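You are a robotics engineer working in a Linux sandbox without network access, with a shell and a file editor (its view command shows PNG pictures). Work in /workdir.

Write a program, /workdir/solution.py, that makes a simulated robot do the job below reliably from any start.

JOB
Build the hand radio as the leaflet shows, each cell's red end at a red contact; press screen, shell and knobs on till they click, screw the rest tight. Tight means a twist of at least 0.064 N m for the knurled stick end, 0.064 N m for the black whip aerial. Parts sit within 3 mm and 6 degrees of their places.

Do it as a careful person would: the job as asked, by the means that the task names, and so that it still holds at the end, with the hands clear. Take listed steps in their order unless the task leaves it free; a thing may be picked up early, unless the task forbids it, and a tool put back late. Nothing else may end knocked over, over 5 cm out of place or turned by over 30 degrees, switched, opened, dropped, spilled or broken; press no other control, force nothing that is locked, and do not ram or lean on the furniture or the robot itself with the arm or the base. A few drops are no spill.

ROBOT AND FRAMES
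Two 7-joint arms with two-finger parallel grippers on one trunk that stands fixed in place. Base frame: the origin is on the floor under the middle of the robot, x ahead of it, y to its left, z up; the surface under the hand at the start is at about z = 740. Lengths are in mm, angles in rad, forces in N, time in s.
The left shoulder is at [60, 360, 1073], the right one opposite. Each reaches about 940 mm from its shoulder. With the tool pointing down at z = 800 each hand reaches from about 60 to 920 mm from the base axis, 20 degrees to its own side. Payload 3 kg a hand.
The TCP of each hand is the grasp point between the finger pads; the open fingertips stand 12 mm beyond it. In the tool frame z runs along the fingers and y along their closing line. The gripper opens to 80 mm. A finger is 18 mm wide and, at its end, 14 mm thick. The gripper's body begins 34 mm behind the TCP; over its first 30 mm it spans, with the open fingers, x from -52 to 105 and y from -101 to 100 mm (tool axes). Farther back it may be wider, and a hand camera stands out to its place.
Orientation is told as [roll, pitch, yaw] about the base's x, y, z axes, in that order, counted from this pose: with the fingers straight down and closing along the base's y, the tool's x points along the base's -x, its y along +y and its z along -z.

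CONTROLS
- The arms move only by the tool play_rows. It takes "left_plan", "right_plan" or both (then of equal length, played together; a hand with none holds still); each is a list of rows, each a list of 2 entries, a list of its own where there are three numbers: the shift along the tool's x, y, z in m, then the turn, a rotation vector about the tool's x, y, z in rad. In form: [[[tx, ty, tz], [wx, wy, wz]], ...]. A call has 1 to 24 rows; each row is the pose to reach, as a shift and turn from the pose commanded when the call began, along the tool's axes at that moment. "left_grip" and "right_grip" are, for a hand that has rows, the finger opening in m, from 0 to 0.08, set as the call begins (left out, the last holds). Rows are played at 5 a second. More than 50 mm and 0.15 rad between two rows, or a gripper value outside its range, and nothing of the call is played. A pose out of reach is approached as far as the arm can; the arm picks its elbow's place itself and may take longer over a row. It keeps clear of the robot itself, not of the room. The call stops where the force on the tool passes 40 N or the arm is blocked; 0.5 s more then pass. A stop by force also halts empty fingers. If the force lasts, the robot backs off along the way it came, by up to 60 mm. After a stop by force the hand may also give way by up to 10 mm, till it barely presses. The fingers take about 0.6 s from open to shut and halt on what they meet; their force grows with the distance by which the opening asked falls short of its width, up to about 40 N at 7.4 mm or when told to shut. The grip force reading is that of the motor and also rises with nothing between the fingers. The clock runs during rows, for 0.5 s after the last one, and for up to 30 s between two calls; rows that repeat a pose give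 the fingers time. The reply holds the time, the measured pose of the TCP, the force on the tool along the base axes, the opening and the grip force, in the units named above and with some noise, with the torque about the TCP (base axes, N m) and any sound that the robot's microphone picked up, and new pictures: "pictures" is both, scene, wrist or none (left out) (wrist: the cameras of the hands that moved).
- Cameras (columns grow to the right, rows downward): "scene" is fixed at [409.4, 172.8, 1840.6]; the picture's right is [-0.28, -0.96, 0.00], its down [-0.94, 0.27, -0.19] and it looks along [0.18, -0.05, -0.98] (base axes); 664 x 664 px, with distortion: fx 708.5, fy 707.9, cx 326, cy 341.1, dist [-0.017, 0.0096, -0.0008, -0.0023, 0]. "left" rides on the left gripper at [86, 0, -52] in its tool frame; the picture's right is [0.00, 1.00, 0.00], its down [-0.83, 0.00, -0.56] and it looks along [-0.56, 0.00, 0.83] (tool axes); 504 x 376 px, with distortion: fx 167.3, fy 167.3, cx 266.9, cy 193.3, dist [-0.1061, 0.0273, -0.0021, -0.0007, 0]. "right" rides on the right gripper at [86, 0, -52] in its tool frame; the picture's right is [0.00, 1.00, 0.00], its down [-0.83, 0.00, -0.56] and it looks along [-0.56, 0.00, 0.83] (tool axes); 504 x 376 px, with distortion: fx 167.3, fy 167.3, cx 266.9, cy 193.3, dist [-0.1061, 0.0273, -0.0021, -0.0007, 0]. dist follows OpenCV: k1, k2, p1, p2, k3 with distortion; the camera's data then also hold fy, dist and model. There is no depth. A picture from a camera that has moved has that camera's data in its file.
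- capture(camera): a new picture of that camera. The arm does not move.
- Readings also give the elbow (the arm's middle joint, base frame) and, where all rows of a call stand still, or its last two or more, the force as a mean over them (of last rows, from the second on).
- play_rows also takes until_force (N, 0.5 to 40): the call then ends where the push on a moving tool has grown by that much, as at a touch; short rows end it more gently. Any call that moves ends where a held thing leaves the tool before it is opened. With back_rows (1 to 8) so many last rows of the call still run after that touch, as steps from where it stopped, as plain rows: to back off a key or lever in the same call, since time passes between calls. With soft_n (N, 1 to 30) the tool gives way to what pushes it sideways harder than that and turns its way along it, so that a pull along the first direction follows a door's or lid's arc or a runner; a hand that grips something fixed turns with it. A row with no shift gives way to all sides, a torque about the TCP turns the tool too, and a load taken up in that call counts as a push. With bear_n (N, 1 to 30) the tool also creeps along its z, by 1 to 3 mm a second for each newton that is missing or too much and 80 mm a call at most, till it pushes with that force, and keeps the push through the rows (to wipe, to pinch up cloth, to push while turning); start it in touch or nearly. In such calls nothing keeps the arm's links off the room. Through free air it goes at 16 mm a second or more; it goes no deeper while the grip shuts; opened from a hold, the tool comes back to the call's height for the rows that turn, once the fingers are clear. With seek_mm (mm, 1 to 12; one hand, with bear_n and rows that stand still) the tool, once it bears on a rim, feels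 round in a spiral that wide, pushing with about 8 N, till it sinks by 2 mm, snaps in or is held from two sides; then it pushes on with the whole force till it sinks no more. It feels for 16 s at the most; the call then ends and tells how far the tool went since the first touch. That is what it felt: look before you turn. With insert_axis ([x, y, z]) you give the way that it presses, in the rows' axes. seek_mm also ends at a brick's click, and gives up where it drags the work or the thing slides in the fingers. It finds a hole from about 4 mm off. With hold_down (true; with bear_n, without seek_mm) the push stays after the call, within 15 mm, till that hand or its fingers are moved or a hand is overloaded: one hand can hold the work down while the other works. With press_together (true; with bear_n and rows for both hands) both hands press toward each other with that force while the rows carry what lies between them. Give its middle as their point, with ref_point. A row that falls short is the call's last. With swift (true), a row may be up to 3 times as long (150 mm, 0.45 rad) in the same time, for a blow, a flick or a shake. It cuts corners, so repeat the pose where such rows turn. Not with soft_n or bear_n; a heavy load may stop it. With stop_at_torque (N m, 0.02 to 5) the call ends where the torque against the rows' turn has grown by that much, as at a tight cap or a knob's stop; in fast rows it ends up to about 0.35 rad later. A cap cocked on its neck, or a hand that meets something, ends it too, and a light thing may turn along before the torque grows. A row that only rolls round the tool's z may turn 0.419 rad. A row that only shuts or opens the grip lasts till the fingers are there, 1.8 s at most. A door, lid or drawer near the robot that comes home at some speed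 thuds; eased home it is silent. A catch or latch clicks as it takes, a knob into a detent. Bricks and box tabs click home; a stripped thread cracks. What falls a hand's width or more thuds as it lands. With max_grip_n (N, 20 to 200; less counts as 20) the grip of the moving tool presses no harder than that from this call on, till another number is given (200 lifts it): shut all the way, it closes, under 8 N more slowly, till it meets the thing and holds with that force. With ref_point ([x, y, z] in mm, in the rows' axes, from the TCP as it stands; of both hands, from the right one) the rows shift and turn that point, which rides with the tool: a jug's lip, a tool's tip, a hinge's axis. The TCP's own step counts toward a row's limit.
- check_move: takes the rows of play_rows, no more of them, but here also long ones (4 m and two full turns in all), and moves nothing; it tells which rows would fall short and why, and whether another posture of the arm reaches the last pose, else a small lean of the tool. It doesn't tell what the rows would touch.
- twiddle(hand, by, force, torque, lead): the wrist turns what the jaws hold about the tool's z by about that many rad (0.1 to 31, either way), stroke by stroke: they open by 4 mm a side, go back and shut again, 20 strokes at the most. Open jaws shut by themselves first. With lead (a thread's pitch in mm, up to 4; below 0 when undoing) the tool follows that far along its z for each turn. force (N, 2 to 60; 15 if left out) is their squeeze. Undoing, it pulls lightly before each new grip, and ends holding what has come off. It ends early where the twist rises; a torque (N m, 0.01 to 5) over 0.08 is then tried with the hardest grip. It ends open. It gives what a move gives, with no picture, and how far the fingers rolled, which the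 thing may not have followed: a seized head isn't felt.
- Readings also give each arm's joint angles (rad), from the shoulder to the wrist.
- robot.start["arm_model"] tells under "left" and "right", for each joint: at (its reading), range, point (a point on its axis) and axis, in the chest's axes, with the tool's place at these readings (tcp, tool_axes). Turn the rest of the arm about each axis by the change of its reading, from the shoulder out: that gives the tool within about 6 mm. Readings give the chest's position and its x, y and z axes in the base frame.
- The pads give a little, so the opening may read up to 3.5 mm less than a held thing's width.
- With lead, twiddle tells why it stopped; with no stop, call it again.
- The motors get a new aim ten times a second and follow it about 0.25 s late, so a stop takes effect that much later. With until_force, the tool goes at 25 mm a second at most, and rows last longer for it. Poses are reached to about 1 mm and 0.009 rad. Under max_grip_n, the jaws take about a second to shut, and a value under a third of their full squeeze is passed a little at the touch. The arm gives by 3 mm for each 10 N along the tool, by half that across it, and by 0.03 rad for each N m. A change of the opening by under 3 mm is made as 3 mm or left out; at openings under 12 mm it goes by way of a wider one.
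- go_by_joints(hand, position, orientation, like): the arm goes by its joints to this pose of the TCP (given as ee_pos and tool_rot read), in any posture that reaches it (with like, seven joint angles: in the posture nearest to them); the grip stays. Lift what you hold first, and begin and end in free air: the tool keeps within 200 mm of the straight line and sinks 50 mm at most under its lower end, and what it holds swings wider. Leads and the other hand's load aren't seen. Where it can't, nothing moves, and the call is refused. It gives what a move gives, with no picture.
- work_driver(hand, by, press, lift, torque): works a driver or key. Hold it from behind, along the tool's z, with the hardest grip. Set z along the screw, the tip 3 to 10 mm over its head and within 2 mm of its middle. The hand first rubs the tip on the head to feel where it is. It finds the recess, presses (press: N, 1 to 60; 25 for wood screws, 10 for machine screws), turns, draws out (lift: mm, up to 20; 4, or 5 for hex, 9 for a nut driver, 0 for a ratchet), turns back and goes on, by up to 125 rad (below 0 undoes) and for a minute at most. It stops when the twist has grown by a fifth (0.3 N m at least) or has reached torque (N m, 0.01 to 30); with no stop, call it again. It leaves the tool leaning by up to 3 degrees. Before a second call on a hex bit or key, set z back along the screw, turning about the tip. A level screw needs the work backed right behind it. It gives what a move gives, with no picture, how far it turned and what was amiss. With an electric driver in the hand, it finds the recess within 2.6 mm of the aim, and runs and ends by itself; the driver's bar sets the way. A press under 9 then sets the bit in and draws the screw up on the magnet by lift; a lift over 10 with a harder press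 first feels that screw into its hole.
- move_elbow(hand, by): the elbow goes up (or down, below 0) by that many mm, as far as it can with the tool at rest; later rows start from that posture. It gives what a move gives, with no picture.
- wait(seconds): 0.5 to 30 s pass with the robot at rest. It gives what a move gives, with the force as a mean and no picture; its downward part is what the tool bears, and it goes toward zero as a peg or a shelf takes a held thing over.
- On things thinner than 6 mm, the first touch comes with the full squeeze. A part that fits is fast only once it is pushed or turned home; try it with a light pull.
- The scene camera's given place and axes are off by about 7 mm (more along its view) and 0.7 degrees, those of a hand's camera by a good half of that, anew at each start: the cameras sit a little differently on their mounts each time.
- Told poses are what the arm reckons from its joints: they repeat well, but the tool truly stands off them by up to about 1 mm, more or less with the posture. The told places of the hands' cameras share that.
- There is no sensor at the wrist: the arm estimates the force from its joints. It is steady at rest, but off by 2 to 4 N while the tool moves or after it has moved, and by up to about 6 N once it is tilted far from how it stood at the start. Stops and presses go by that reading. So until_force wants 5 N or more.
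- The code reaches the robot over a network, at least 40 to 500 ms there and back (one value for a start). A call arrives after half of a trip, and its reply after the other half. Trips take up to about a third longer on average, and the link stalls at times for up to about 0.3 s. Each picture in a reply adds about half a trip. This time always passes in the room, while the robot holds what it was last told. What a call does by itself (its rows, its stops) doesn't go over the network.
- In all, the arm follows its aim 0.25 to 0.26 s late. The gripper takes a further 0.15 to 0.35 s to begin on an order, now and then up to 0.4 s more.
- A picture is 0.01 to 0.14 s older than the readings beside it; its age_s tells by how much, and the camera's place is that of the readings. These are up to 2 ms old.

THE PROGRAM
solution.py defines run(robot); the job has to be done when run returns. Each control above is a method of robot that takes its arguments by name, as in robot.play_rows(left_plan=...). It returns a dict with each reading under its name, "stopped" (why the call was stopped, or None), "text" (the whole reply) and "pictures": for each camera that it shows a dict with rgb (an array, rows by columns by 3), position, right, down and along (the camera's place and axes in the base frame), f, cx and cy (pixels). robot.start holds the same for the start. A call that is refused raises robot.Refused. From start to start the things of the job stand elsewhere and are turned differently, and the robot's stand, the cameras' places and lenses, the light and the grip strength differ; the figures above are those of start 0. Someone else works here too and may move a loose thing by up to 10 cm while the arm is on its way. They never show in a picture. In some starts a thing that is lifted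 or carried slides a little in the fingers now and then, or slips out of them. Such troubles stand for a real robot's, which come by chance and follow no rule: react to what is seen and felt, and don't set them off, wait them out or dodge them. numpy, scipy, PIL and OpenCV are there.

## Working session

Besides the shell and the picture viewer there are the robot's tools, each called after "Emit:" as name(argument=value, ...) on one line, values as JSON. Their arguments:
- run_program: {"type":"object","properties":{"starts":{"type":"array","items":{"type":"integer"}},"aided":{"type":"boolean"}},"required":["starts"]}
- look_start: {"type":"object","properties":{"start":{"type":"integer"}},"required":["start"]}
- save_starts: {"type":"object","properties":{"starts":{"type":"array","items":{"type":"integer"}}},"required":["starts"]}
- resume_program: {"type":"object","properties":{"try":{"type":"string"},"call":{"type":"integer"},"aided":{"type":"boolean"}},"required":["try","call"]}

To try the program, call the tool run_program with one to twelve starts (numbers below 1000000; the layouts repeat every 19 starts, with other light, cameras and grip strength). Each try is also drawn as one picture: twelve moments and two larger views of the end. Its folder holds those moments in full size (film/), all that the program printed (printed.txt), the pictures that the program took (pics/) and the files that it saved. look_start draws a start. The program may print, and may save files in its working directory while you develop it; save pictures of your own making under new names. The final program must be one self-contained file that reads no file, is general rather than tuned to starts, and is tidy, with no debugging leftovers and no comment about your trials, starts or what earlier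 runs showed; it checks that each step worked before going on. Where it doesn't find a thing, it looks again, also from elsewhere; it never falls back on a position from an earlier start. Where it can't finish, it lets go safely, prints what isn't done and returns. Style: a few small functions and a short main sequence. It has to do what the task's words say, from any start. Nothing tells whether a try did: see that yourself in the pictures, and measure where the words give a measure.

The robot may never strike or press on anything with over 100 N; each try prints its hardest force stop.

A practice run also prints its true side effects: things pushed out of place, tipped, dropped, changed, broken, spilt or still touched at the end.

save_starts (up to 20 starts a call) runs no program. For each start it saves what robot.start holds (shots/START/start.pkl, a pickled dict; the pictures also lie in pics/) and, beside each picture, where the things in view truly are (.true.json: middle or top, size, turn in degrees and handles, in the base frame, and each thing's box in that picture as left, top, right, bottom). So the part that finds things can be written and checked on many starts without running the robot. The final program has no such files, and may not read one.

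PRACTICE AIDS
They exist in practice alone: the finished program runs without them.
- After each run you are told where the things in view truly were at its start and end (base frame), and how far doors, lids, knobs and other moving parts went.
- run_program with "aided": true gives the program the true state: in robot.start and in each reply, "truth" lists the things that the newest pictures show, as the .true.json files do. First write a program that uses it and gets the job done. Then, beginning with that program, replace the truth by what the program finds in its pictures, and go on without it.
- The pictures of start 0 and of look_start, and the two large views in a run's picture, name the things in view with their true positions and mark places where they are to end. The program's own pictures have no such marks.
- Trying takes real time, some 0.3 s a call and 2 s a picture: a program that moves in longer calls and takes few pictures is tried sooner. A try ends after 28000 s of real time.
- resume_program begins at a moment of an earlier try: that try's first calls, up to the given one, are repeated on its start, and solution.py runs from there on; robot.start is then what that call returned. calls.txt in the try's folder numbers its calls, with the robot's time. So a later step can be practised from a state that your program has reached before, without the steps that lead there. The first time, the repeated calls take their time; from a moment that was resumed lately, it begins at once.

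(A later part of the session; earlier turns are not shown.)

Emit:
run_program(starts=[114,115,116,117,118,119,120,121,122,123,124,125], aided=true)

```text
start 114: the program ran to its end; ended at 347 s after 128 calls; force stops 0; side effects: none; picture: runs/014_start114/film.png
truly, at the start (base frame, mm): round cell middle [535.0, 378.0, 749.0], turned 106.0 degrees; red stick gimbal middle [719.0, 432.0, 773.0], turned 113.0 degrees; trim pot middle [539.0, 156.0, 761.0], turned -134.0 degrees; round cell middle [639.0, 355.0, 758.0], turned -90.0 degrees; blue stick gimbal middle [899.0, 414.0, 764.0], turned -51.0 degrees; trim pot middle [614.0, 430.0, 770.0], turned 25.0 degrees; small speaker middle [778.0, 181.0, 758.0], turned -10.0 degrees; main circuit board middle [681.0, 215.0, 761.0], turned -90.0 degrees; sender module middle [867.0, 321.0, 749.0], turned -44.0 degrees; radio screen middle [790.0, 290.0, 761.0], turned -90.0 degrees; upper radio shell middle [705.0, -195.0, 769.0], turned -90.0 degrees; orange trim knob middle [602.0, 90.0, 756.0], turned -24.0 degrees; orange trim knob middle [446.0, -63.0, 747.0], turned 19.0 degrees; knurled stick end middle [534.0, 29.0, 746.0], turned -105.0 degrees; knurled stick end middle [544.0, -132.0, 746.0], turned 162.0 degrees; black whip aerial middle [805.0, -110.0, 790.0], turned -90.0 degrees
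truly, at the end (base frame, mm): round cell middle [535.0, 378.0, 749.0], turned 106.0 degrees; red stick gimbal middle [719.0, 432.0, 773.0], turned 113.0 degrees; trim pot middle [539.0, 156.0, 761.0], turned -134.0 degrees; round cell middle [639.0, 355.0, 758.0], turned -90.0 degrees; blue stick gimbal middle [899.0, 414.0, 764.0], turned -51.0 degrees; trim pot middle [614.0, 430.0, 770.0], turned 25.0 degrees; small speaker middle [778.0, 181.0, 758.0], turned -10.0 degrees; main circuit board middle [681.0, 215.0, 761.0], turned -90.0 degrees; sender module middle [867.0, 321.0, 749.0], turned -44.0 degrees; radio screen middle [790.0, 290.0, 761.0], turned -90.0 degrees; upper radio shell middle [705.0, -195.0, 769.0], turned -90.0 degrees; orange trim knob middle [602.0, 90.0, 756.0], turned -24.0 degrees; orange trim knob middle [446.0, -63.0, 747.0], turned 19.0 degrees; knurled stick end middle [534.0, 29.0, 746.0], turned -105.0 degrees; knurled stick end middle [544.0, -132.0, 746.0], turned 162.0 degrees; black whip aerial middle [805.0, -110.0, 790.0], turned -90.0 degrees
CRASH

start 115: the program ran to its end; ended at 296 s after 116 calls; force stops 0; side effects: none; picture: runs/014_start115/film.png
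truly, at the start (base frame, mm): round cell middle [525.0, 70.0, 749.0], turned -6.0 degrees; red stick gimbal middle [859.0, 224.0, 769.0], turned -156.0 degrees; trim pot middle [519.0, -146.0, 761.0], turned 79.0 degrees; round cell middle [639.0, 205.0, 758.0], turned -90.0 degrees; blue stick gimbal middle [675.0, 277.0, 773.0], turned 167.0 degrees; trim pot middle [509.0, 190.0, 761.0], turned 91.0 degrees; small speaker middle [639.0, 19.0, 758.0], turned -180.0 degrees; main circuit board middle [681.0, 65.0, 761.0], turned -90.0 degrees; sender module middle [854.0, 161.0, 766.0], turned -17.0 degrees; radio screen middle [726.0, 347.0, 752.0], turned 2.0 degrees; upper radio shell middle [705.0, -345.0, 769.0], turned -90.0 degrees; orange trim knob middle [541.0, -144.0, 750.0], turned -92.0 degrees; orange trim knob middle [495.0, -297.0, 747.0], turned -135.0 degrees; knurled stick end middle [538.0, -251.0, 746.0], turned -113.0 degrees; knurled stick end middle [537.0, -351.0, 746.0], turned -153.0 degrees; black whip aerial middle [805.0, -260.0, 790.0], turned -90.0 degrees
truly, at the end (base frame, mm): round cell middle [525.0, 70.0, 749.0], turned -6.0 degrees; red stick gimbal middle [859.0, 224.0, 769.0], turned -156.0 degrees; trim pot middle [519.0, -146.0, 761.0], turned 79.0 degrees; round cell middle [639.0, 205.0, 758.0], turned -90.0 degrees; blue stick gimbal middle [675.0, 277.0, 773.0], turned 167.0 degrees; trim pot middle [509.0, 190.0, 761.0], turned 91.0 degrees; small speaker middle [639.0, 19.0, 758.0], turned -180.0 degrees; main circuit board middle [681.0, 65.0, 761.0], turned -90.0 degrees; sender module middle [854.0, 161.0, 766.0], turned -17.0 degrees; radio screen middle [726.0, 347.0, 752.0], turned 2.0 degrees; upper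 radio shell middle [705.0, -345.0, 769.0], turned -90.0 degrees; orange trim knob middle [541.0, -144.0, 750.0], turned -92.0 degrees; orange trim knob middle [495.0, -297.0, 747.0], turned -135.0 degrees; knurled stick end middle [538.0, -251.0, 746.0], turned -113.0 degrees; knurled stick end middle [537.0, -351.0, 746.0], turned -153.0 degrees; black whip aerial middle [805.0, -260.0, 790.0], turned -90.0 degrees
CRASH

start 116: the program ran to its end; ended at 292 s after 113 calls; force stops 0; side effects: none; picture: runs/014_start116/film.png
truly, at the start (base frame, mm): round cell middle [460.0, 391.0, 749.0], turned -130.0 degrees; red stick gimbal middle [665.0, 315.0, 773.0], turned -90.0 degrees; trim pot middle [434.0, 109.0, 761.0], turned 80.0 degrees; round cell middle [589.0, 305.0, 758.0], turned -90.0 degrees; blue stick gimbal middle [670.0, 380.0, 773.0], turned 94.0 degrees; trim pot middle [540.0, -23.0, 770.0], turned 43.0 degrees; small speaker middle [647.0, 118.0, 758.0], turned -110.0 degrees; main circuit board middle [631.0, 165.0, 761.0], turned -90.0 degrees; sender module middle [858.0, 291.0, 760.0], turned 149.0 degrees; radio screen middle [823.0, 333.0, 760.0], turned -167.0 degrees; upper radio shell middle [655.0, -245.0, 769.0], turned -90.0 degrees; orange trim knob middle [465.0, -125.0, 747.0], turned -140.0 degrees; orange trim knob middle [490.0, -392.0, 747.0], turned 56.0 degrees; knurled stick end middle [481.0, -85.0, 746.0], turned 84.0 degrees; knurled stick end middle [495.0, -271.0, 746.0], turned -86.0 degrees; black whip aerial middle [755.0, -160.0, 790.0], turned -90.0 degrees
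truly, at the end (base frame, mm): round cell middle [460.0, 391.0, 749.0], turned -130.0 degrees; red stick gimbal middle [665.0, 315.0, 773.0], turned -90.0 degrees; trim pot middle [434.0, 109.0, 761.0], turned 80.0 degrees; round cell middle [589.0, 305.0, 758.0], turned -90.0 degrees; blue stick gimbal middle [670.0, 380.0, 773.0], turned 94.0 degrees; trim pot middle [540.0, -23.0, 770.0], turned 43.0 degrees; small speaker middle [647.0, 118.0, 758.0], turned -110.0 degrees; main circuit board middle [631.0, 165.0, 761.0], turned -90.0 degrees; sender module middle [858.0, 291.0, 760.0], turned 149.0 degrees; radio screen middle [823.0, 333.0, 760.0], turned -167.0 degrees; upper radio shell middle [655.0, -245.0, 769.0], turned -90.0 degrees; orange trim knob middle [465.0, -125.0, 747.0], turned -140.0 degrees; orange trim knob middle [490.0, -392.0, 747.0], turned 56.0 degrees; knurled stick end middle [481.0, -85.0, 746.0], turned 84.0 degrees; knurled stick end middle [495.0, -271.0, 746.0], turned -86.0 degrees; black whip aerial middle [755.0, -160.0, 790.0], turned -90.0 degrees
CRASH

start 117: the program ran to its end; ended at 545 s after 200 calls; force stops 0; side effects: none; picture: runs/014_start117/film.png
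truly, at the start (base frame, mm): round cell middle [501.0, 228.0, 756.0], turned -21.0 degrees; red stick gimbal middle [641.0, 281.0, 773.0], turned 55.0 degrees; trim pot middle [464.0, -89.0, 761.0], turned -160.0 degrees; round cell middle [589.0, 205.0, 758.0], turned -90.0 degrees; blue stick gimbal middle [665.0, 140.0, 773.0], turned -90.0 degrees; trim pot middle [493.0, 153.0, 761.0], turned -82.0 degrees; small speaker middle [739.0, -147.0, 758.0], turned -107.0 degrees; main circuit board middle [631.0, 65.0, 761.0], turned -90.0 degrees; sender module middle [743.0, 282.0, 769.0], turned -109.0 degrees; radio screen middle [740.0, 140.0, 761.0], turned -90.0 degrees; upper radio shell middle [655.0, -345.0, 769.0], turned -90.0 degrees; orange trim knob middle [476.0, -245.0, 747.0], turned -63.0 degrees; orange trim knob middle [529.0, -198.0, 756.0], turned 18.0 degrees; knurled stick end middle [527.0, -154.0, 755.0], turned 173.0 degrees; knurled stick end middle [522.0, -233.0, 755.0], turned 156.0 degrees; black whip aerial middle [755.0, -260.0, 790.0], turned -90.0 degrees
truly, at the end (base frame, mm): round cell middle [501.0, 228.0, 756.0], turned -21.0 degrees; red stick gimbal middle [641.0, 281.0, 773.0], turned 55.0 degrees; trim pot middle [464.0, -89.0, 761.0], turned -160.0 degrees; round cell middle [589.0, 205.0, 758.0], turned -90.0 degrees; blue stick gimbal middle [665.0, 140.0, 773.0], turned -90.0 degrees; trim pot middle [493.0, 153.0, 761.0], turned -82.0 degrees; small speaker middle [739.0, -147.0, 758.0], turned -107.0 degrees; main circuit board middle [631.0, 65.0, 761.0], turned -90.0 degrees; sender module middle [743.0, 282.0, 769.0], turned -109.0 degrees; radio screen middle [740.0, 140.0, 761.0], turned -90.0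 degrees; upper radio shell middle [655.0, -345.0, 769.0], turned -90.0 degrees; orange trim knob middle [476.0, -245.0, 747.0], turned -63.0 degrees; orange trim knob middle [529.0, -198.0, 756.0], turned 18.0 degrees; knurled stick end middle [577.0, -71.0, 755.0], turned 168.0 degrees; knurled stick end middle [521.0, -233.0, 755.0], turned 151.0 degrees; black whip aerial middle [755.0, -260.0, 790.0], turned -90.0 degrees
CRASH

start 118: the program ran to its end; ended at 322 s after 111 calls; force stops 0; side effects: none; picture: runs/014_start118/film.png
truly, at the start (base frame, mm): round cell middle [534.0, 281.0, 754.0], turned 3.0 degrees; red stick gimbal middle [837.0, 305.0, 773.0], turned -159.0 degrees; trim pot middle [599.0, 115.0, 770.0], turned -178.0 degrees; round cell middle [639.0, 355.0, 758.0], turned -90.0 degrees; blue stick gimbal middle [739.0, 449.0, 771.0], turned -55.0 degrees; trim pot middle [527.0, 219.0, 751.0], turned 35.0 degrees; small speaker middle [791.0, 160.0, 758.0], turned 114.0 degrees; main circuit board middle [681.0, 215.0, 761.0], turned -90.0 degrees; sender module middle [899.0, 324.0, 760.0], turned 61.0 degrees; radio screen middle [675.0, 435.0, 761.0], turned -101.0 degrees; upper radio shell middle [705.0, -195.0, 769.0], turned -90.0 degrees; orange trim knob middle [406.0, -67.0, 747.0], turned -125.0 degrees; orange trim knob middle [538.0, -75.0, 747.0], turned 54.0 degrees; knurled stick end middle [587.0, -86.0, 755.0], turned 170.0 degrees; knurled stick end middle [582.0, -141.0, 755.0], turned 118.0 degrees; black whip aerial middle [805.0, -110.0, 790.0], turned -90.0 degrees
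truly, at the end (base frame, mm): round cell middle [534.0, 281.0, 754.0], turned 3.0 degrees; red stick gimbal middle [837.0, 305.0, 773.0], turned -159.0 degrees; trim pot middle [599.0, 115.0, 770.0], turned -178.0 degrees; round cell middle [639.0, 355.0, 758.0], turned -90.0 degrees; blue stick gimbal middle [739.0, 449.0, 771.0], turned -55.0 degrees; trim pot middle [527.0, 219.0, 751.0], turned 35.0 degrees; small speaker middle [791.0, 160.0, 758.0], turned 114.0 degrees; main circuit board middle [681.0, 215.0, 761.0], turned -90.0 degrees; sender module middle [899.0, 324.0, 760.0], turned 61.0 degrees; radio screen middle [675.0, 435.0, 761.0], turned -101.0 degrees; upper radio shell middle [705.0, -195.0, 769.0], turned -90.0 degrees; orange trim knob middle [406.0, -67.0, 747.0], turned -125.0 degrees; orange trim knob middle [538.0, -75.0, 747.0], turned 54.0 degrees; knurled stick end middle [587.0, -86.0, 755.0], turned 170.0 degrees; knurled stick end middle [582.0, -141.0, 755.0], turned 118.0 degrees; black whip aerial middle [805.0, -110.0, 790.0], turned -90.0 degrees
CRASH

start 119: the program ran to its end; ended at 372 s after 133 calls; force stops 1, the hardest at 44 N; side effects: none; picture: runs/014_start119/film.png
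truly, at the start (base frame, mm): round cell middle [357.0, 76.0, 749.0], turned -3.0 degrees; red stick gimbal middle [807.0, 326.0, 770.0], turned 50.0 degrees; trim pot middle [466.0, -53.0, 761.0], turned 129.0 degrees; round cell middle [589.0, 255.0, 758.0], turned -90.0 degrees; blue stick gimbal middle [849.0, 217.0, 764.0], turned 110.0 degrees; trim pot middle [477.0, 65.0, 749.0], turned -118.0 degrees; small speaker middle [737.0, 134.0, 758.0], turned -44.0 degrees; main circuit board middle [631.0, 115.0, 761.0], turned -90.0 degrees; sender module middle [780.0, 209.0, 769.0], turned 146.0 degrees; radio screen middle [590.0, 374.0, 757.0], turned -75.0 degrees; upper radio shell middle [655.0, -295.0, 769.0], turned -90.0 degrees; orange trim knob middle [519.0, -70.0, 756.0], turned 134.0 degrees; orange trim knob middle [409.0, -275.0, 747.0], turned -33.0 degrees; knurled stick end middle [462.0, -241.0, 746.0], turned -58.0 degrees; knurled stick end middle [491.0, -404.0, 746.0], turned 74.0 degrees; black whip aerial middle [755.0, -210.0, 790.0], turned -90.0 degrees
truly, at the end (base frame, mm): round cell middle [385.0, 172.0, 749.0], turned 13.0 degrees; red stick gimbal middle [807.0, 326.0, 770.0], turned 50.0 degrees; trim pot middle [466.0, -53.0, 761.0], turned 129.0 degrees; round cell middle [589.0, 255.0, 758.0], turned -90.0 degrees; blue stick gimbal middle [849.0, 217.0, 764.0], turned 110.0 degrees; trim pot middle [477.0, 65.0, 749.0], turned -118.0 degrees; small speaker middle [737.0, 134.0, 758.0], turned -44.0 degrees; main circuit board middle [631.0, 115.0, 761.0], turned -90.0 degrees; sender module middle [780.0, 209.0, 769.0], turned 146.0 degrees; radio screen middle [590.0, 374.0, 757.0], turned -75.0 degrees; upper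 radio shell middle [655.0, -295.0, 769.0], turned -90.0 degrees; orange trim knob middle [519.0, -70.0, 756.0], turned 134.0 degrees; orange trim knob middle [409.0, -275.0, 747.0], turned -33.0 degrees; knurled stick end middle [462.0, -241.0, 746.0], turned -58.0 degrees; knurled stick end middle [491.0, -404.0, 746.0], turned 74.0 degrees; black whip aerial middle [755.0, -210.0, 790.0], turned -90.0 degrees
Stopped: the left arm did not get to where it was sent.
Not fitted: cell, cell, sender, speaker, board, screen, pot, pot, red gimbal, blue gimbal, upper shell, knob, knob, stick end, stick end, aerial.

start 120: the program ran to its end; ended at 330 s after 129 calls; force stops 0; side effects: none; picture: runs/014_start120/film.png
truly, at the start (base frame, mm): round cell middle [535.0, 214.0, 754.0], turned -166.0 degrees; red stick gimbal middle [753.0, 319.0, 773.0], turned -122.0 degrees; trim pot middle [538.0, 297.0, 761.0], turned 109.0 degrees; round cell middle [639.0, 255.0, 758.0], turned -90.0 degrees; blue stick gimbal middle [907.0, 297.0, 764.0], turned -45.0 degrees; trim pot middle [561.0, -27.0, 770.0], turned -99.0 degrees; small speaker middle [800.0, 11.0, 758.0], turned -136.0 degrees; main circuit board middle [681.0, 115.0, 761.0], turned -90.0 degrees; sender module middle [645.0, 332.0, 769.0], turned -155.0 degrees; radio screen middle [863.0, 210.0, 752.0], turned -61.0 degrees; upper radio shell middle [705.0, -295.0, 769.0], turned -90.0 degrees; orange trim knob middle [596.0, -421.0, 756.0], turned 140.0 degrees; orange trim knob middle [536.0, -201.0, 747.0], turned -98.0 degrees; knurled stick end middle [566.0, -322.0, 755.0], turned -166.0 degrees; knurled stick end middle [546.0, -353.0, 746.0], turned -158.0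 degrees; black whip aerial middle [805.0, -210.0, 790.0], turned -90.0 degrees
truly, at the end (base frame, mm): round cell middle [535.0, 214.0, 754.0], turned -166.0 degrees; red stick gimbal middle [753.0, 319.0, 773.0], turned -122.0 degrees; trim pot middle [538.0, 297.0, 761.0], turned 109.0 degrees; round cell middle [639.0, 255.0, 758.0], turned -90.0 degrees; blue stick gimbal middle [907.0, 297.0, 764.0], turned -45.0 degrees; trim pot middle [561.0, -27.0, 770.0], turned -99.0 degrees; small speaker middle [800.0, 11.0, 758.0], turned -136.0 degrees; main circuit board middle [681.0, 115.0, 761.0], turned -90.0 degrees; sender module middle [645.0, 332.0, 769.0], turned -155.0 degrees; radio screen middle [863.0, 210.0, 752.0], turned -61.0 degrees; upper radio shell middle [705.0, -295.0, 769.0], turned -90.0 degrees; orange trim knob middle [596.0, -421.0, 756.0], turned 140.0 degrees; orange trim knob middle [536.0, -201.0, 747.0], turned -98.0 degrees; knurled stick end middle [566.0, -322.0, 755.0], turned -166.0 degrees; knurled stick end middle [546.0, -353.0, 746.0], turned -158.0 degrees; black whip aerial middle [805.0, -210.0, 790.0], turned -90.0 degrees
CRASH

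start 121: the program ran to its end; ended at 322 s after 118 calls; force stops 0; side effects: none; picture: runs/014_start121/film.png
truly, at the start (base frame, mm): round cell middle [481.0, 355.0, 749.0], turned -64.0 degrees; red stick gimbal middle [779.0, 438.0, 773.0], turned 83.0 degrees; trim pot middle [567.0, 412.0, 770.0], turned 16.0 degrees; round cell middle [589.0, 355.0, 758.0], turned -90.0 degrees; blue stick gimbal middle [665.0, 290.0, 773.0], turned -90.0 degrees; trim pot middle [479.0, 131.0, 751.0], turned -147.0 degrees; small speaker middle [639.0, 168.0, 758.0], turned -42.0 degrees; main circuit board middle [631.0, 215.0, 761.0], turned -90.0 degrees; sender module middle [641.0, 452.0, 760.0], turned -3.0 degrees; radio screen middle [838.0, 324.0, 752.0], turned 10.0 degrees; upper radio shell middle [655.0, -195.0, 769.0], turned -90.0 degrees; orange trim knob middle [491.0, -145.0, 747.0], turned 138.0 degrees; orange trim knob middle [545.0, -77.0, 756.0], turned -136.0 degrees; knurled stick end middle [489.0, -208.0, 746.0], turned -81.0 degrees; knurled stick end middle [491.0, -251.0, 746.0], turned -147.0 degrees; black whip aerial middle [755.0, -110.0, 790.0], turned -90.0 degrees
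truly, at the end (base frame, mm): round cell middle [481.0, 355.0, 749.0], turned -64.0 degrees; red stick gimbal middle [779.0, 438.0, 773.0], turned 83.0 degrees; trim pot middle [567.0, 412.0, 770.0], turned 16.0 degrees; round cell middle [589.0, 355.0, 758.0], turned -90.0 degrees; blue stick gimbal middle [665.0, 290.0, 773.0], turned -90.0 degrees; trim pot middle [479.0, 131.0, 751.0], turned -147.0 degrees; small speaker middle [639.0, 168.0, 758.0], turned -42.0 degrees; main circuit board middle [631.0, 215.0, 761.0], turned -90.0 degrees; sender module middle [641.0, 452.0, 760.0], turned -3.0 degrees; radio screen middle [838.0, 324.0, 752.0], turned 10.0 degrees; upper radio shell middle [655.0, -195.0, 769.0], turned -90.0 degrees; orange trim knob middle [491.0, -145.0, 747.0], turned 138.0 degrees; orange trim knob middle [545.0, -77.0, 756.0], turned -136.0 degrees; knurled stick end middle [489.0, -208.0, 746.0], turned -81.0 degrees; knurled stick end middle [491.0, -251.0, 746.0], turned -147.0 degrees; black whip aerial middle [755.0, -110.0, 790.0], turned -90.0 degrees
CRASH

start 122: the program ran to its end; ended at 909 s after 327 calls; force stops 0; side effects: none; picture: runs/014_start122/film.png
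truly, at the start (base frame, mm): round cell middle [439.0, 114.0, 749.0], turned -37.0 degrees; red stick gimbal middle [628.0, 465.0, 764.0], turned -3.0 degrees; trim pot middle [496.0, 160.0, 761.0], turned -88.0 degrees; round cell middle [589.0, 305.0, 758.0], turned -90.0 degrees; blue stick gimbal middle [665.0, 240.0, 773.0], turned -90.0 degrees; trim pot middle [535.0, 73.0, 770.0], turned 118.0 degrees; small speaker middle [735.0, 24.0, 758.0], turned 162.0 degrees; main circuit board middle [631.0, 165.0, 761.0], turned -90.0 degrees; sender module middle [850.0, 347.0, 760.0], turned -15.0 degrees; radio screen middle [710.0, 376.0, 761.0], turned 163.0 degrees; upper radio shell middle [655.0, -245.0, 769.0], turned -90.0 degrees; orange trim knob middle [529.0, -21.0, 756.0], turned -156.0 degrees; orange trim knob middle [570.0, -371.0, 756.0], turned -146.0 degrees; knurled stick end middle [477.0, -107.0, 746.0], turned 70.0 degrees; knurled stick end middle [407.0, -200.0, 746.0], turned -66.0 degrees; black whip aerial middle [755.0, -160.0, 790.0], turned -90.0 degrees
truly, at the end (base frame, mm): round cell middle [439.0, 114.0, 749.0], turned -37.0 degrees; red stick gimbal middle [628.0, 465.0, 764.0], turned -3.0 degrees; trim pot middle [496.0, 160.0, 761.0], turned -88.0 degrees; round cell middle [589.0, 305.0, 758.0], turned -90.0 degrees; blue stick gimbal middle [665.0, 240.0, 773.0], turned -90.0 degrees; trim pot middle [535.0, 73.0, 770.0], turned 118.0 degrees; small speaker middle [735.0, 24.0, 758.0], turned 162.0 degrees; main circuit board middle [631.0, 165.0, 761.0], turned -90.0 degrees; sender module middle [850.0, 347.0, 760.0], turned -15.0 degrees; radio screen middle [710.0, 376.0, 761.0], turned 163.0 degrees;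 upper radio shell middle [655.0, -245.0, 769.0], turned -90.0 degrees; orange trim knob middle [529.0, -21.0, 756.0], turned -156.0 degrees; orange trim knob middle [570.0, -371.0, 756.0], turned -146.0 degrees; knurled stick end middle [477.0, -107.0, 746.0], turned 70.0 degrees; knurled stick end middle [407.0, -200.0, 746.0], turned -66.0 degrees; black whip aerial middle [755.0, -160.0, 790.0], turned -90.0 degrees
CRASH

start 123: the program ran to its end; ended at 434 s after 174 calls; force stops 0; side effects: none; picture: runs/014_start123/film.png
truly, at the start (base frame, mm): round cell middle [608.0, 340.0, 758.0], turned 69.0 degrees; red stick gimbal middle [888.0, 286.0, 764.0], turned 115.0 degrees; trim pot middle [504.0, 148.0, 761.0], turned 115.0 degrees; round cell middle [639.0, 255.0, 758.0], turned -90.0 degrees; blue stick gimbal middle [715.0, 190.0, 773.0], turned -90.0 degrees; trim pot middle [606.0, -28.0, 770.0], turned 23.0 degrees; small speaker middle [787.0, 38.0, 758.0], turned 44.0 degrees; main circuit board middle [681.0, 115.0, 761.0], turned -90.0 degrees; sender module middle [837.0, 359.0, 765.0], turned 63.0 degrees; radio screen middle [661.0, 331.0, 761.0], turned -72.0 degrees; upper radio shell middle [705.0, -295.0, 769.0], turned -90.0 degrees; orange trim knob middle [614.0, -428.0, 756.0], turned -170.0 degrees; orange trim knob middle [547.0, -378.0, 747.0], turned -180.0 degrees; knurled stick end middle [480.0, -162.0, 746.0], turned -150.0 degrees; knurled stick end middle [455.0, -215.0, 746.0], turned -159.0 degrees; black whip aerial middle [805.0, -210.0, 790.0], turned -90.0 degrees
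truly, at the end (base frame, mm): round cell middle [608.0, 340.0, 758.0], turned 69.0 degrees; red stick gimbal middle [888.0, 286.0, 764.0], turned 115.0 degrees; trim pot middle [504.0, 148.0, 761.0], turned 115.0 degrees; round cell middle [639.0, 255.0, 758.0], turned -90.0 degrees; blue stick gimbal middle [715.0, 190.0, 773.0], turned -90.0 degrees; trim pot middle [606.0, -28.0, 770.0], turned 23.0 degrees; small speaker middle [787.0, 38.0, 758.0], turned 44.0 degrees; main circuit board middle [681.0, 115.0, 761.0], turned -90.0 degrees; sender module middle [837.0, 359.0, 765.0], turned 63.0 degrees; radio screen middle [661.0, 331.0, 761.0], turned -72.0 degrees; upper radio shell middle [705.0, -295.0, 769.0], turned -90.0 degrees; orange trim knob middle [614.0, -428.0, 756.0], turned -170.0 degrees; orange trim knob middle [547.0, -378.0, 747.0], turned -180.0 degrees; knurled stick end middle [480.0, -162.0, 746.0], turned -150.0 degrees; knurled stick end middle [455.0, -215.0, 746.0], turned -159.0 degrees; black whip aerial middle [805.0, -210.0, 790.0], turned -90.0 degrees
CRASH

start 124: the program ran to its end; ended at 422 s after 170 calls; force stops 0; side effects: none; picture: runs/014_start124/film.png
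truly, at the start (base frame, mm): round cell middle [544.0, 305.0, 758.0], turned -90.0 degrees; red stick gimbal middle [606.0, 403.0, 770.0], turned 20.0 degrees; trim pot middle [484.0, 228.0, 749.0], turned 53.0 degrees; round cell middle [589.0, 305.0, 758.0], turned -90.0 degrees; blue stick gimbal middle [739.0, 378.0, 773.0], turned -84.0 degrees; trim pot middle [532.0, 368.0, 770.0], turned -165.0 degrees; small speaker middle [754.0, 144.0, 758.0], turned 99.0 degrees; main circuit board middle [631.0, 165.0, 761.0], turned -90.0 degrees; sender module middle [805.0, 381.0, 765.0], turned -168.0 degrees; radio screen middle [832.0, 245.0, 752.0], turned 167.0 degrees; upper radio shell middle [655.0, -245.0, 769.0], turned -90.0 degrees; orange trim knob middle [468.0, -158.0, 747.0], turned 163.0 degrees; orange trim knob middle [488.0, -371.0, 747.0], turned -111.0 degrees; knurled stick end middle [477.0, -22.0, 746.0], turned -38.0 degrees; knurled stick end middle [537.0, -129.0, 755.0], turned 57.0 degrees; black whip aerial middle [755.0, -160.0, 790.0], turned -90.0 degrees
truly, at the end (base frame, mm): round cell middle [544.0, 305.0, 758.0], turned -90.0 degrees; red stick gimbal middle [606.0, 403.0, 770.0], turned 20.0 degrees; trim pot middle [484.0, 228.0, 749.0], turned 53.0 degrees; round cell middle [589.0, 305.0, 758.0], turned -90.0 degrees; blue stick gimbal middle [739.0, 378.0, 773.0], turned -84.0 degrees; trim pot middle [532.0, 368.0, 770.0], turned -165.0 degrees; small speaker middle [754.0, 144.0, 758.0], turned 99.0 degrees; main circuit board middle [631.0, 165.0, 761.0], turned -90.0 degrees; sender module middle [805.0, 381.0, 765.0], turned -168.0 degrees; radio screen middle [832.0, 245.0, 752.0], turned 167.0 degrees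; upper radio shell middle [655.0, -245.0, 769.0], turned -90.0 degrees; orange trim knob middle [468.0, -158.0, 747.0], turned 163.0 degrees; orange trim knob middle [488.0, -371.0, 747.0], turned -111.0 degrees; knurled stick end middle [477.0, -22.0, 746.0], turned -38.0 degrees; knurled stick end middle [537.0, -129.0, 755.0], turned 57.0 degrees; black whip aerial middle [755.0, -160.0, 790.0], turned -90.0 degrees
CRASH

start 125: the program ran to its end; ended at 313 s after 116 calls; force stops 0; side effects: none; picture: runs/014_start125/film.png
truly, at the start (base frame, mm): round cell middle [433.0, 180.0, 749.0], turned 99.0 degrees; red stick gimbal middle [649.0, 328.0, 773.0], turned -173.0 degrees; trim pot middle [540.0, -67.0, 770.0], turned 125.0 degrees; round cell middle [589.0, 255.0, 758.0], turned -90.0 degrees; blue stick gimbal middle [665.0, 190.0, 773.0], turned -90.0 degrees; trim pot middle [526.0, 9.0, 770.0], turned 158.0 degrees; small speaker middle [756.0, 100.0, 758.0], turned 97.0 degrees; main circuit board middle [631.0, 115.0, 761.0], turned -90.0 degrees; sender module middle [858.0, 185.0, 760.0], turned -21.0 degrees; radio screen middle [747.0, 326.0, 761.0], turned 136.0 degrees; upper radio shell middle [655.0, -295.0, 769.0], turned -90.0 degrees; orange trim knob middle [446.0, -173.0, 747.0], turned -16.0 degrees; orange trim knob middle [421.0, -239.0, 747.0], turned 105.0 degrees; knurled stick end middle [473.0, -49.0, 746.0], turned 131.0 degrees; knurled stick end middle [527.0, -205.0, 755.0], turned 47.0 degrees; black whip aerial middle [755.0, -210.0, 790.0], turned -90.0 degrees
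truly, at the end (base frame, mm): round cell middle [433.0, 180.0, 749.0], turned 99.0 degrees; red stick gimbal middle [649.0, 328.0, 773.0], turned -173.0 degrees; trim pot middle [540.0, -67.0, 770.0], turned 125.0 degrees; round cell middle [589.0, 255.0, 758.0], turned -90.0 degrees; blue stick gimbal middle [665.0, 190.0, 773.0], turned -90.0 degrees; trim pot middle [526.0, 9.0, 770.0], turned 158.0 degrees; small speaker middle [756.0, 100.0, 758.0], turned 97.0 degrees; main circuit board middle [631.0, 115.0, 761.0], turned -90.0 degrees; sender module middle [858.0, 185.0, 760.0], turned -21.0 degrees; radio screen middle [747.0, 326.0, 761.0], turned 136.0 degrees; upper radio shell middle [655.0, -295.0, 769.0], turned -90.0 degrees; orange trim knob middle [446.0, -173.0, 747.0], turned -16.0 degrees; orange trim knob middle [421.0, -239.0, 747.0], turned 105.0 degrees; knurled stick end middle [473.0, -49.0, 746.0], turned 131.0 degrees; knurled stick end middle [527.0, -205.0, 755.0], turned 47.0 degrees; black whip aerial middle [755.0, -210.0, 790.0], turned -90.0 degrees
CRASH
```

```bash
cd /workdir; tail -n 12 runs/014_start114/trace.txt | cut -c1-200; for d in runs/014*; do tail -n 2 $d/trace.txt | head -1 | cut -c1-150; done; grep -E "stopped in|out of reach" runs/014*/trace.txt | cut -c1-250
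```

```text
         ~~~~~^^^^
  File "/workdir/src/g_job.py", line 298, in run
    checkpoint((arms, seats), "bearings")  # DEV
    ~~~~~~~~~~^^^^^^^^^^^^^^^^^^^^^^^^^^^
  File "/workdir/devrun.py", line 49, in <lambda>
    m.note=px.note; m.checkpoint=lambda state,tag: save(px,state,tag); m.PX=px
                                                   ~~~~^^^^^^^^^^^^^^
  File "/workdir/devrun.py", line 37, in save
    P(open(f'ck_{px.n}_{tag.replace(" ","")}.pkl','wb')).dump(dict(state=state,n=px.n,clock=px.last['clock'])); px.note('CHECKPOINT',tag,'wall',time.time()-px.t0,'cpu',time.process_time())
                                                                                            ~~~~~~~^^^^^^^^^
KeyError: 'clock'

KeyError: 'clock'
KeyError: 'clock'
KeyError: 'clock'
KeyError: 'clock'
KeyError: 'clock'
#132 posture left [-0.63 -0.11  0.48 -0.02  0.35  0.08 -0.36]
KeyError: 'clock'
KeyError: 'clock'
KeyError: 'clock'
KeyError: 'clock'
KeyError: 'clock'
KeyError: 'clock'
runs/014_start119/trace.txt:  77 t196 play_ r 24x[ 202.64  308.94 -219.29]  -> [ 151.1 -313.7  866.6] F[-2.  -0.2  0.3] w79.9  ["right hand out of reach, approached as far as the arm can: row 20 (row 20: the arm would meet the robot's body; short by 
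runs/014_start119/trace.txt:  126 t351 play_ l 11x[-7.35 26.67 -0.17]  -> [297.9  80.2 769.6] F[-0.6  0.9  2.8] w79.6 stopped in row 7 (left hand): the force on the tool passed its limit at 44 N (the readings are from after the stop); the commanded p
runs/014_start123/trace.txt:  83 t219 play_ r 24x[ 110.12  384.78 -184.78]  -> [ 151.5 -329.5  893.2] F[-1.2 -1.1  0.5] w79.9  ["right hand out of reach, approached as far as the arm can: row 22 (row 22: the arm would meet the robot's body; short by 
runs/014_start123/trace.txt:  84 t222 play_ r 24x[-220.15  -70.21 -276.28]  -> [ 250.4 -254.1  948.3] F[-0.7 -0.1 -0.8] w79.9  ["right hand out of reach, approached as far as the arm can: row 10 (row 10: the arm would meet the robot's body; short by 
runs/014_start123/trace.txt:  85 t223 play_ r 2x[43.38  7.6  31.49]  -> [ 250.4 -254.3  948.2] F[-0.5 -0.5 -0.7] w79.9  ["right hand out of reach, approached as far as the arm can: row 1 (row 1: the arm would meet the robot's body; short by 41.0 mm a
runs/014_start123/trace.txt:  86 t225 play_ r 24x[ 130.87  274.88 -232.07]  -> [ 177.7 -310.6 1066.8] F[-1.3 -1.  -0.6] w79.9  ["right hand out of reach, approached as far as the arm can: row 4 (row 4: the arm would meet the robot's body; short by 20
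runs/014_start123/trace.txt:  87 t228 play_ r 20x[ 169.93  297.73 -194.46]  -> [ 159.4 -421.3 1128. ] F[-1.8  0.4 -2.4] w79.9  ['right hand out of reach, approached as far as the arm can: row 7 (row 7: joint 1, 2 at its end (1 is at the shoulder); sh
```

```bash
cd /workdir && ls && wc -l src/*.py && cat devrun.py && cat sol_full.py && cat tr.sh
```

```text
__pycache__
cal0.py
cal1.py
chk.py
devlib.py
devrun.py
dims.py
ds.py
dv.py
e1.py
ed.py
fake.py
m2.py
m3.py
meas.py
off.py
pics
pv.py
quick.py
resume.txt
runs
shots
sol_drop.py
sol_full.py
solution.py
src
start0
t1.py
t10.py
t11.py
t12.py
t13.py
t14.py
t15.py
t16.py
t17.py
t18.py
t19.py
t2.py
t20.py
t3.py
t4.py
t5.py
t6.py
t7.py
t8.py
t9.py
tr.sh
v
  184 src/a_geom.py
  163 src/b_kit.py
  460 src/c_see.py
  238 src/d_arm.py
  229 src/e_plan.py
  230 src/f_find.py
  307 src/g_job.py
   58 src/kin0.py
 1869 total
"""dev harness: call counter, trace, checkpoints"""
import os,sys,time,pickle,json,traceback,glob,io
sys.path[:0]=['/workdir','/workdir/src']
import numpy as np
np.set_printoptions(precision=2,suppress=True,linewidth=220)
import b_kit
KINDS={k.name:k for k in b_kit.STOCK}
def fmt(w):
    if isinstance(w,(float,np.floating)): return f'{w:.3g}' if abs(w)<100 else f'{w:.1f}'
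    return str(w)
class Proxy:
    def __init__(s,robot):
        s.r=robot; s.start=robot.start; s.Refused=robot.Refused; s.n=0; s.f=open('trace.txt','w',buffering=1); s.last=robot.start; s.truth={}; s.t0=time.time()
    def note(s,*w): print(f'#{s.n}',*map(fmt,w),file=s.f)
    def __getattr__(s,name):
        if name.startswith('__'): raise AttributeError(name)
        def call(**k):
            try: r=getattr(s.r,name)(**k)
            except s.Refused as e:
                print(f'  {s.n+1} {name} REFUSED {e}',file=s.f); raise
            s.n+=1; s.last=r
            side=k.get('hand') or ('left' if 'left_plan' in k else 'right' if 'right_plan' in k else 'left')
            o={a:(np.round(b,4).tolist() if not isinstance(b,str) else b) for a,b in k.items() if a not in('left_plan','right_plan','like','position','orientation','hand')}
            pl=k.get(side+'_plan'); mv=f'{len(pl)}x{np.array(pl[-1][0])*1000}' if pl else ''
            extra=[l for l in r.get('text','').split('\n') if l and not l.startswith(('left_','right_','chest','clock')) and 'joints allow a turn' not in l]
            try: print(f"  {s.n} t{r['clock']:.0f} {name[:5]} {side[0]} {mv} {o or ''} -> {np.array(r[side+'_ee_pos'])} F{np.array(r[side+'_contact_force'])} w{r[side+'_gripper_width']} {r['stopped'] or ''} {extra}",file=s.f)
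            except KeyError: print(f'  {s.n} {name}',file=s.f)
            return r
        return call
class P(pickle.Pickler):
    def persistent_id(s,o):
        if isinstance(o,Proxy): return 'robot'
        if isinstance(o,b_kit.Kind): return 'k:'+o.name
class U(pickle.Unpickler):
    def persistent_load(s,i): return s.robot if i=='robot' else KINDS[i[2:]]
def save(px,state,tag):
    P(open(f'ck_{px.n}_{tag.replace(" ","")}.pkl','wb')).dump(dict(state=state,n=px.n,clock=px.last['clock'])); px.note('CHECKPOINT',tag,'wall',time.time()-px.t0,'cpu',time.process_time())
def load(path,px=None):
    u=U(open(path,'rb')); u.robot=px; return u.load()
def resume(px):
    c=px.start['clock']
    if c<.01: return None
    tr=open('/workdir/resume.txt').read().split()
    f=[f for t in tr[::2] for f in glob.glob(f'/workdir/runs/{t}/ck_{tr[1]}_*.pkl')][0]
    d=load(f,px); px.n=d['n']; px.note('resumed',f,d['clock'],c); return d['state']
def hook(px):
    for name,m in list(sys.modules.items()):
        if getattr(m,'__file__',None) and '/workdir/src/' in m.__file__:
            m.note=px.note; m.checkpoint=lambda state,tag: save(px,state,tag); m.PX=px
import sys,traceback,shutil
def run(robot):
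    sys.path[:0]=['/workdir','/workdir/src']
    import devrun, g_job as m
    px=devrun.Proxy(robot); devrun.hook(px)
    try: m.run(px)
    except Exception: px.note(traceback.format_exc()); print('CRASH')
#!/bin/bash
# usage: tr.sh run [from [to]]
grep -E "^#" runs/$1/trace.txt | grep -vE "CHECKPOINT| tune | posture | at grip |HEARD" | awk -v a=${2:-0} -v b=${3:-99999} '{n=substr($1,2)+0; if(n>=a&&n<=b)print}' | sed -E 's/ +/ /g; s/\[ /[/g; s/ \]/]/g; s/the force on the tool changed by as much as w/force/; s/[0-9.]+e-0[5-9]/0/g; s/ \[\]$//; s/it sank and bears again, or is held from two /sank/; s/the twist at the wrist rose to the torque ask/TORQUE/' | cut -c1-190
```

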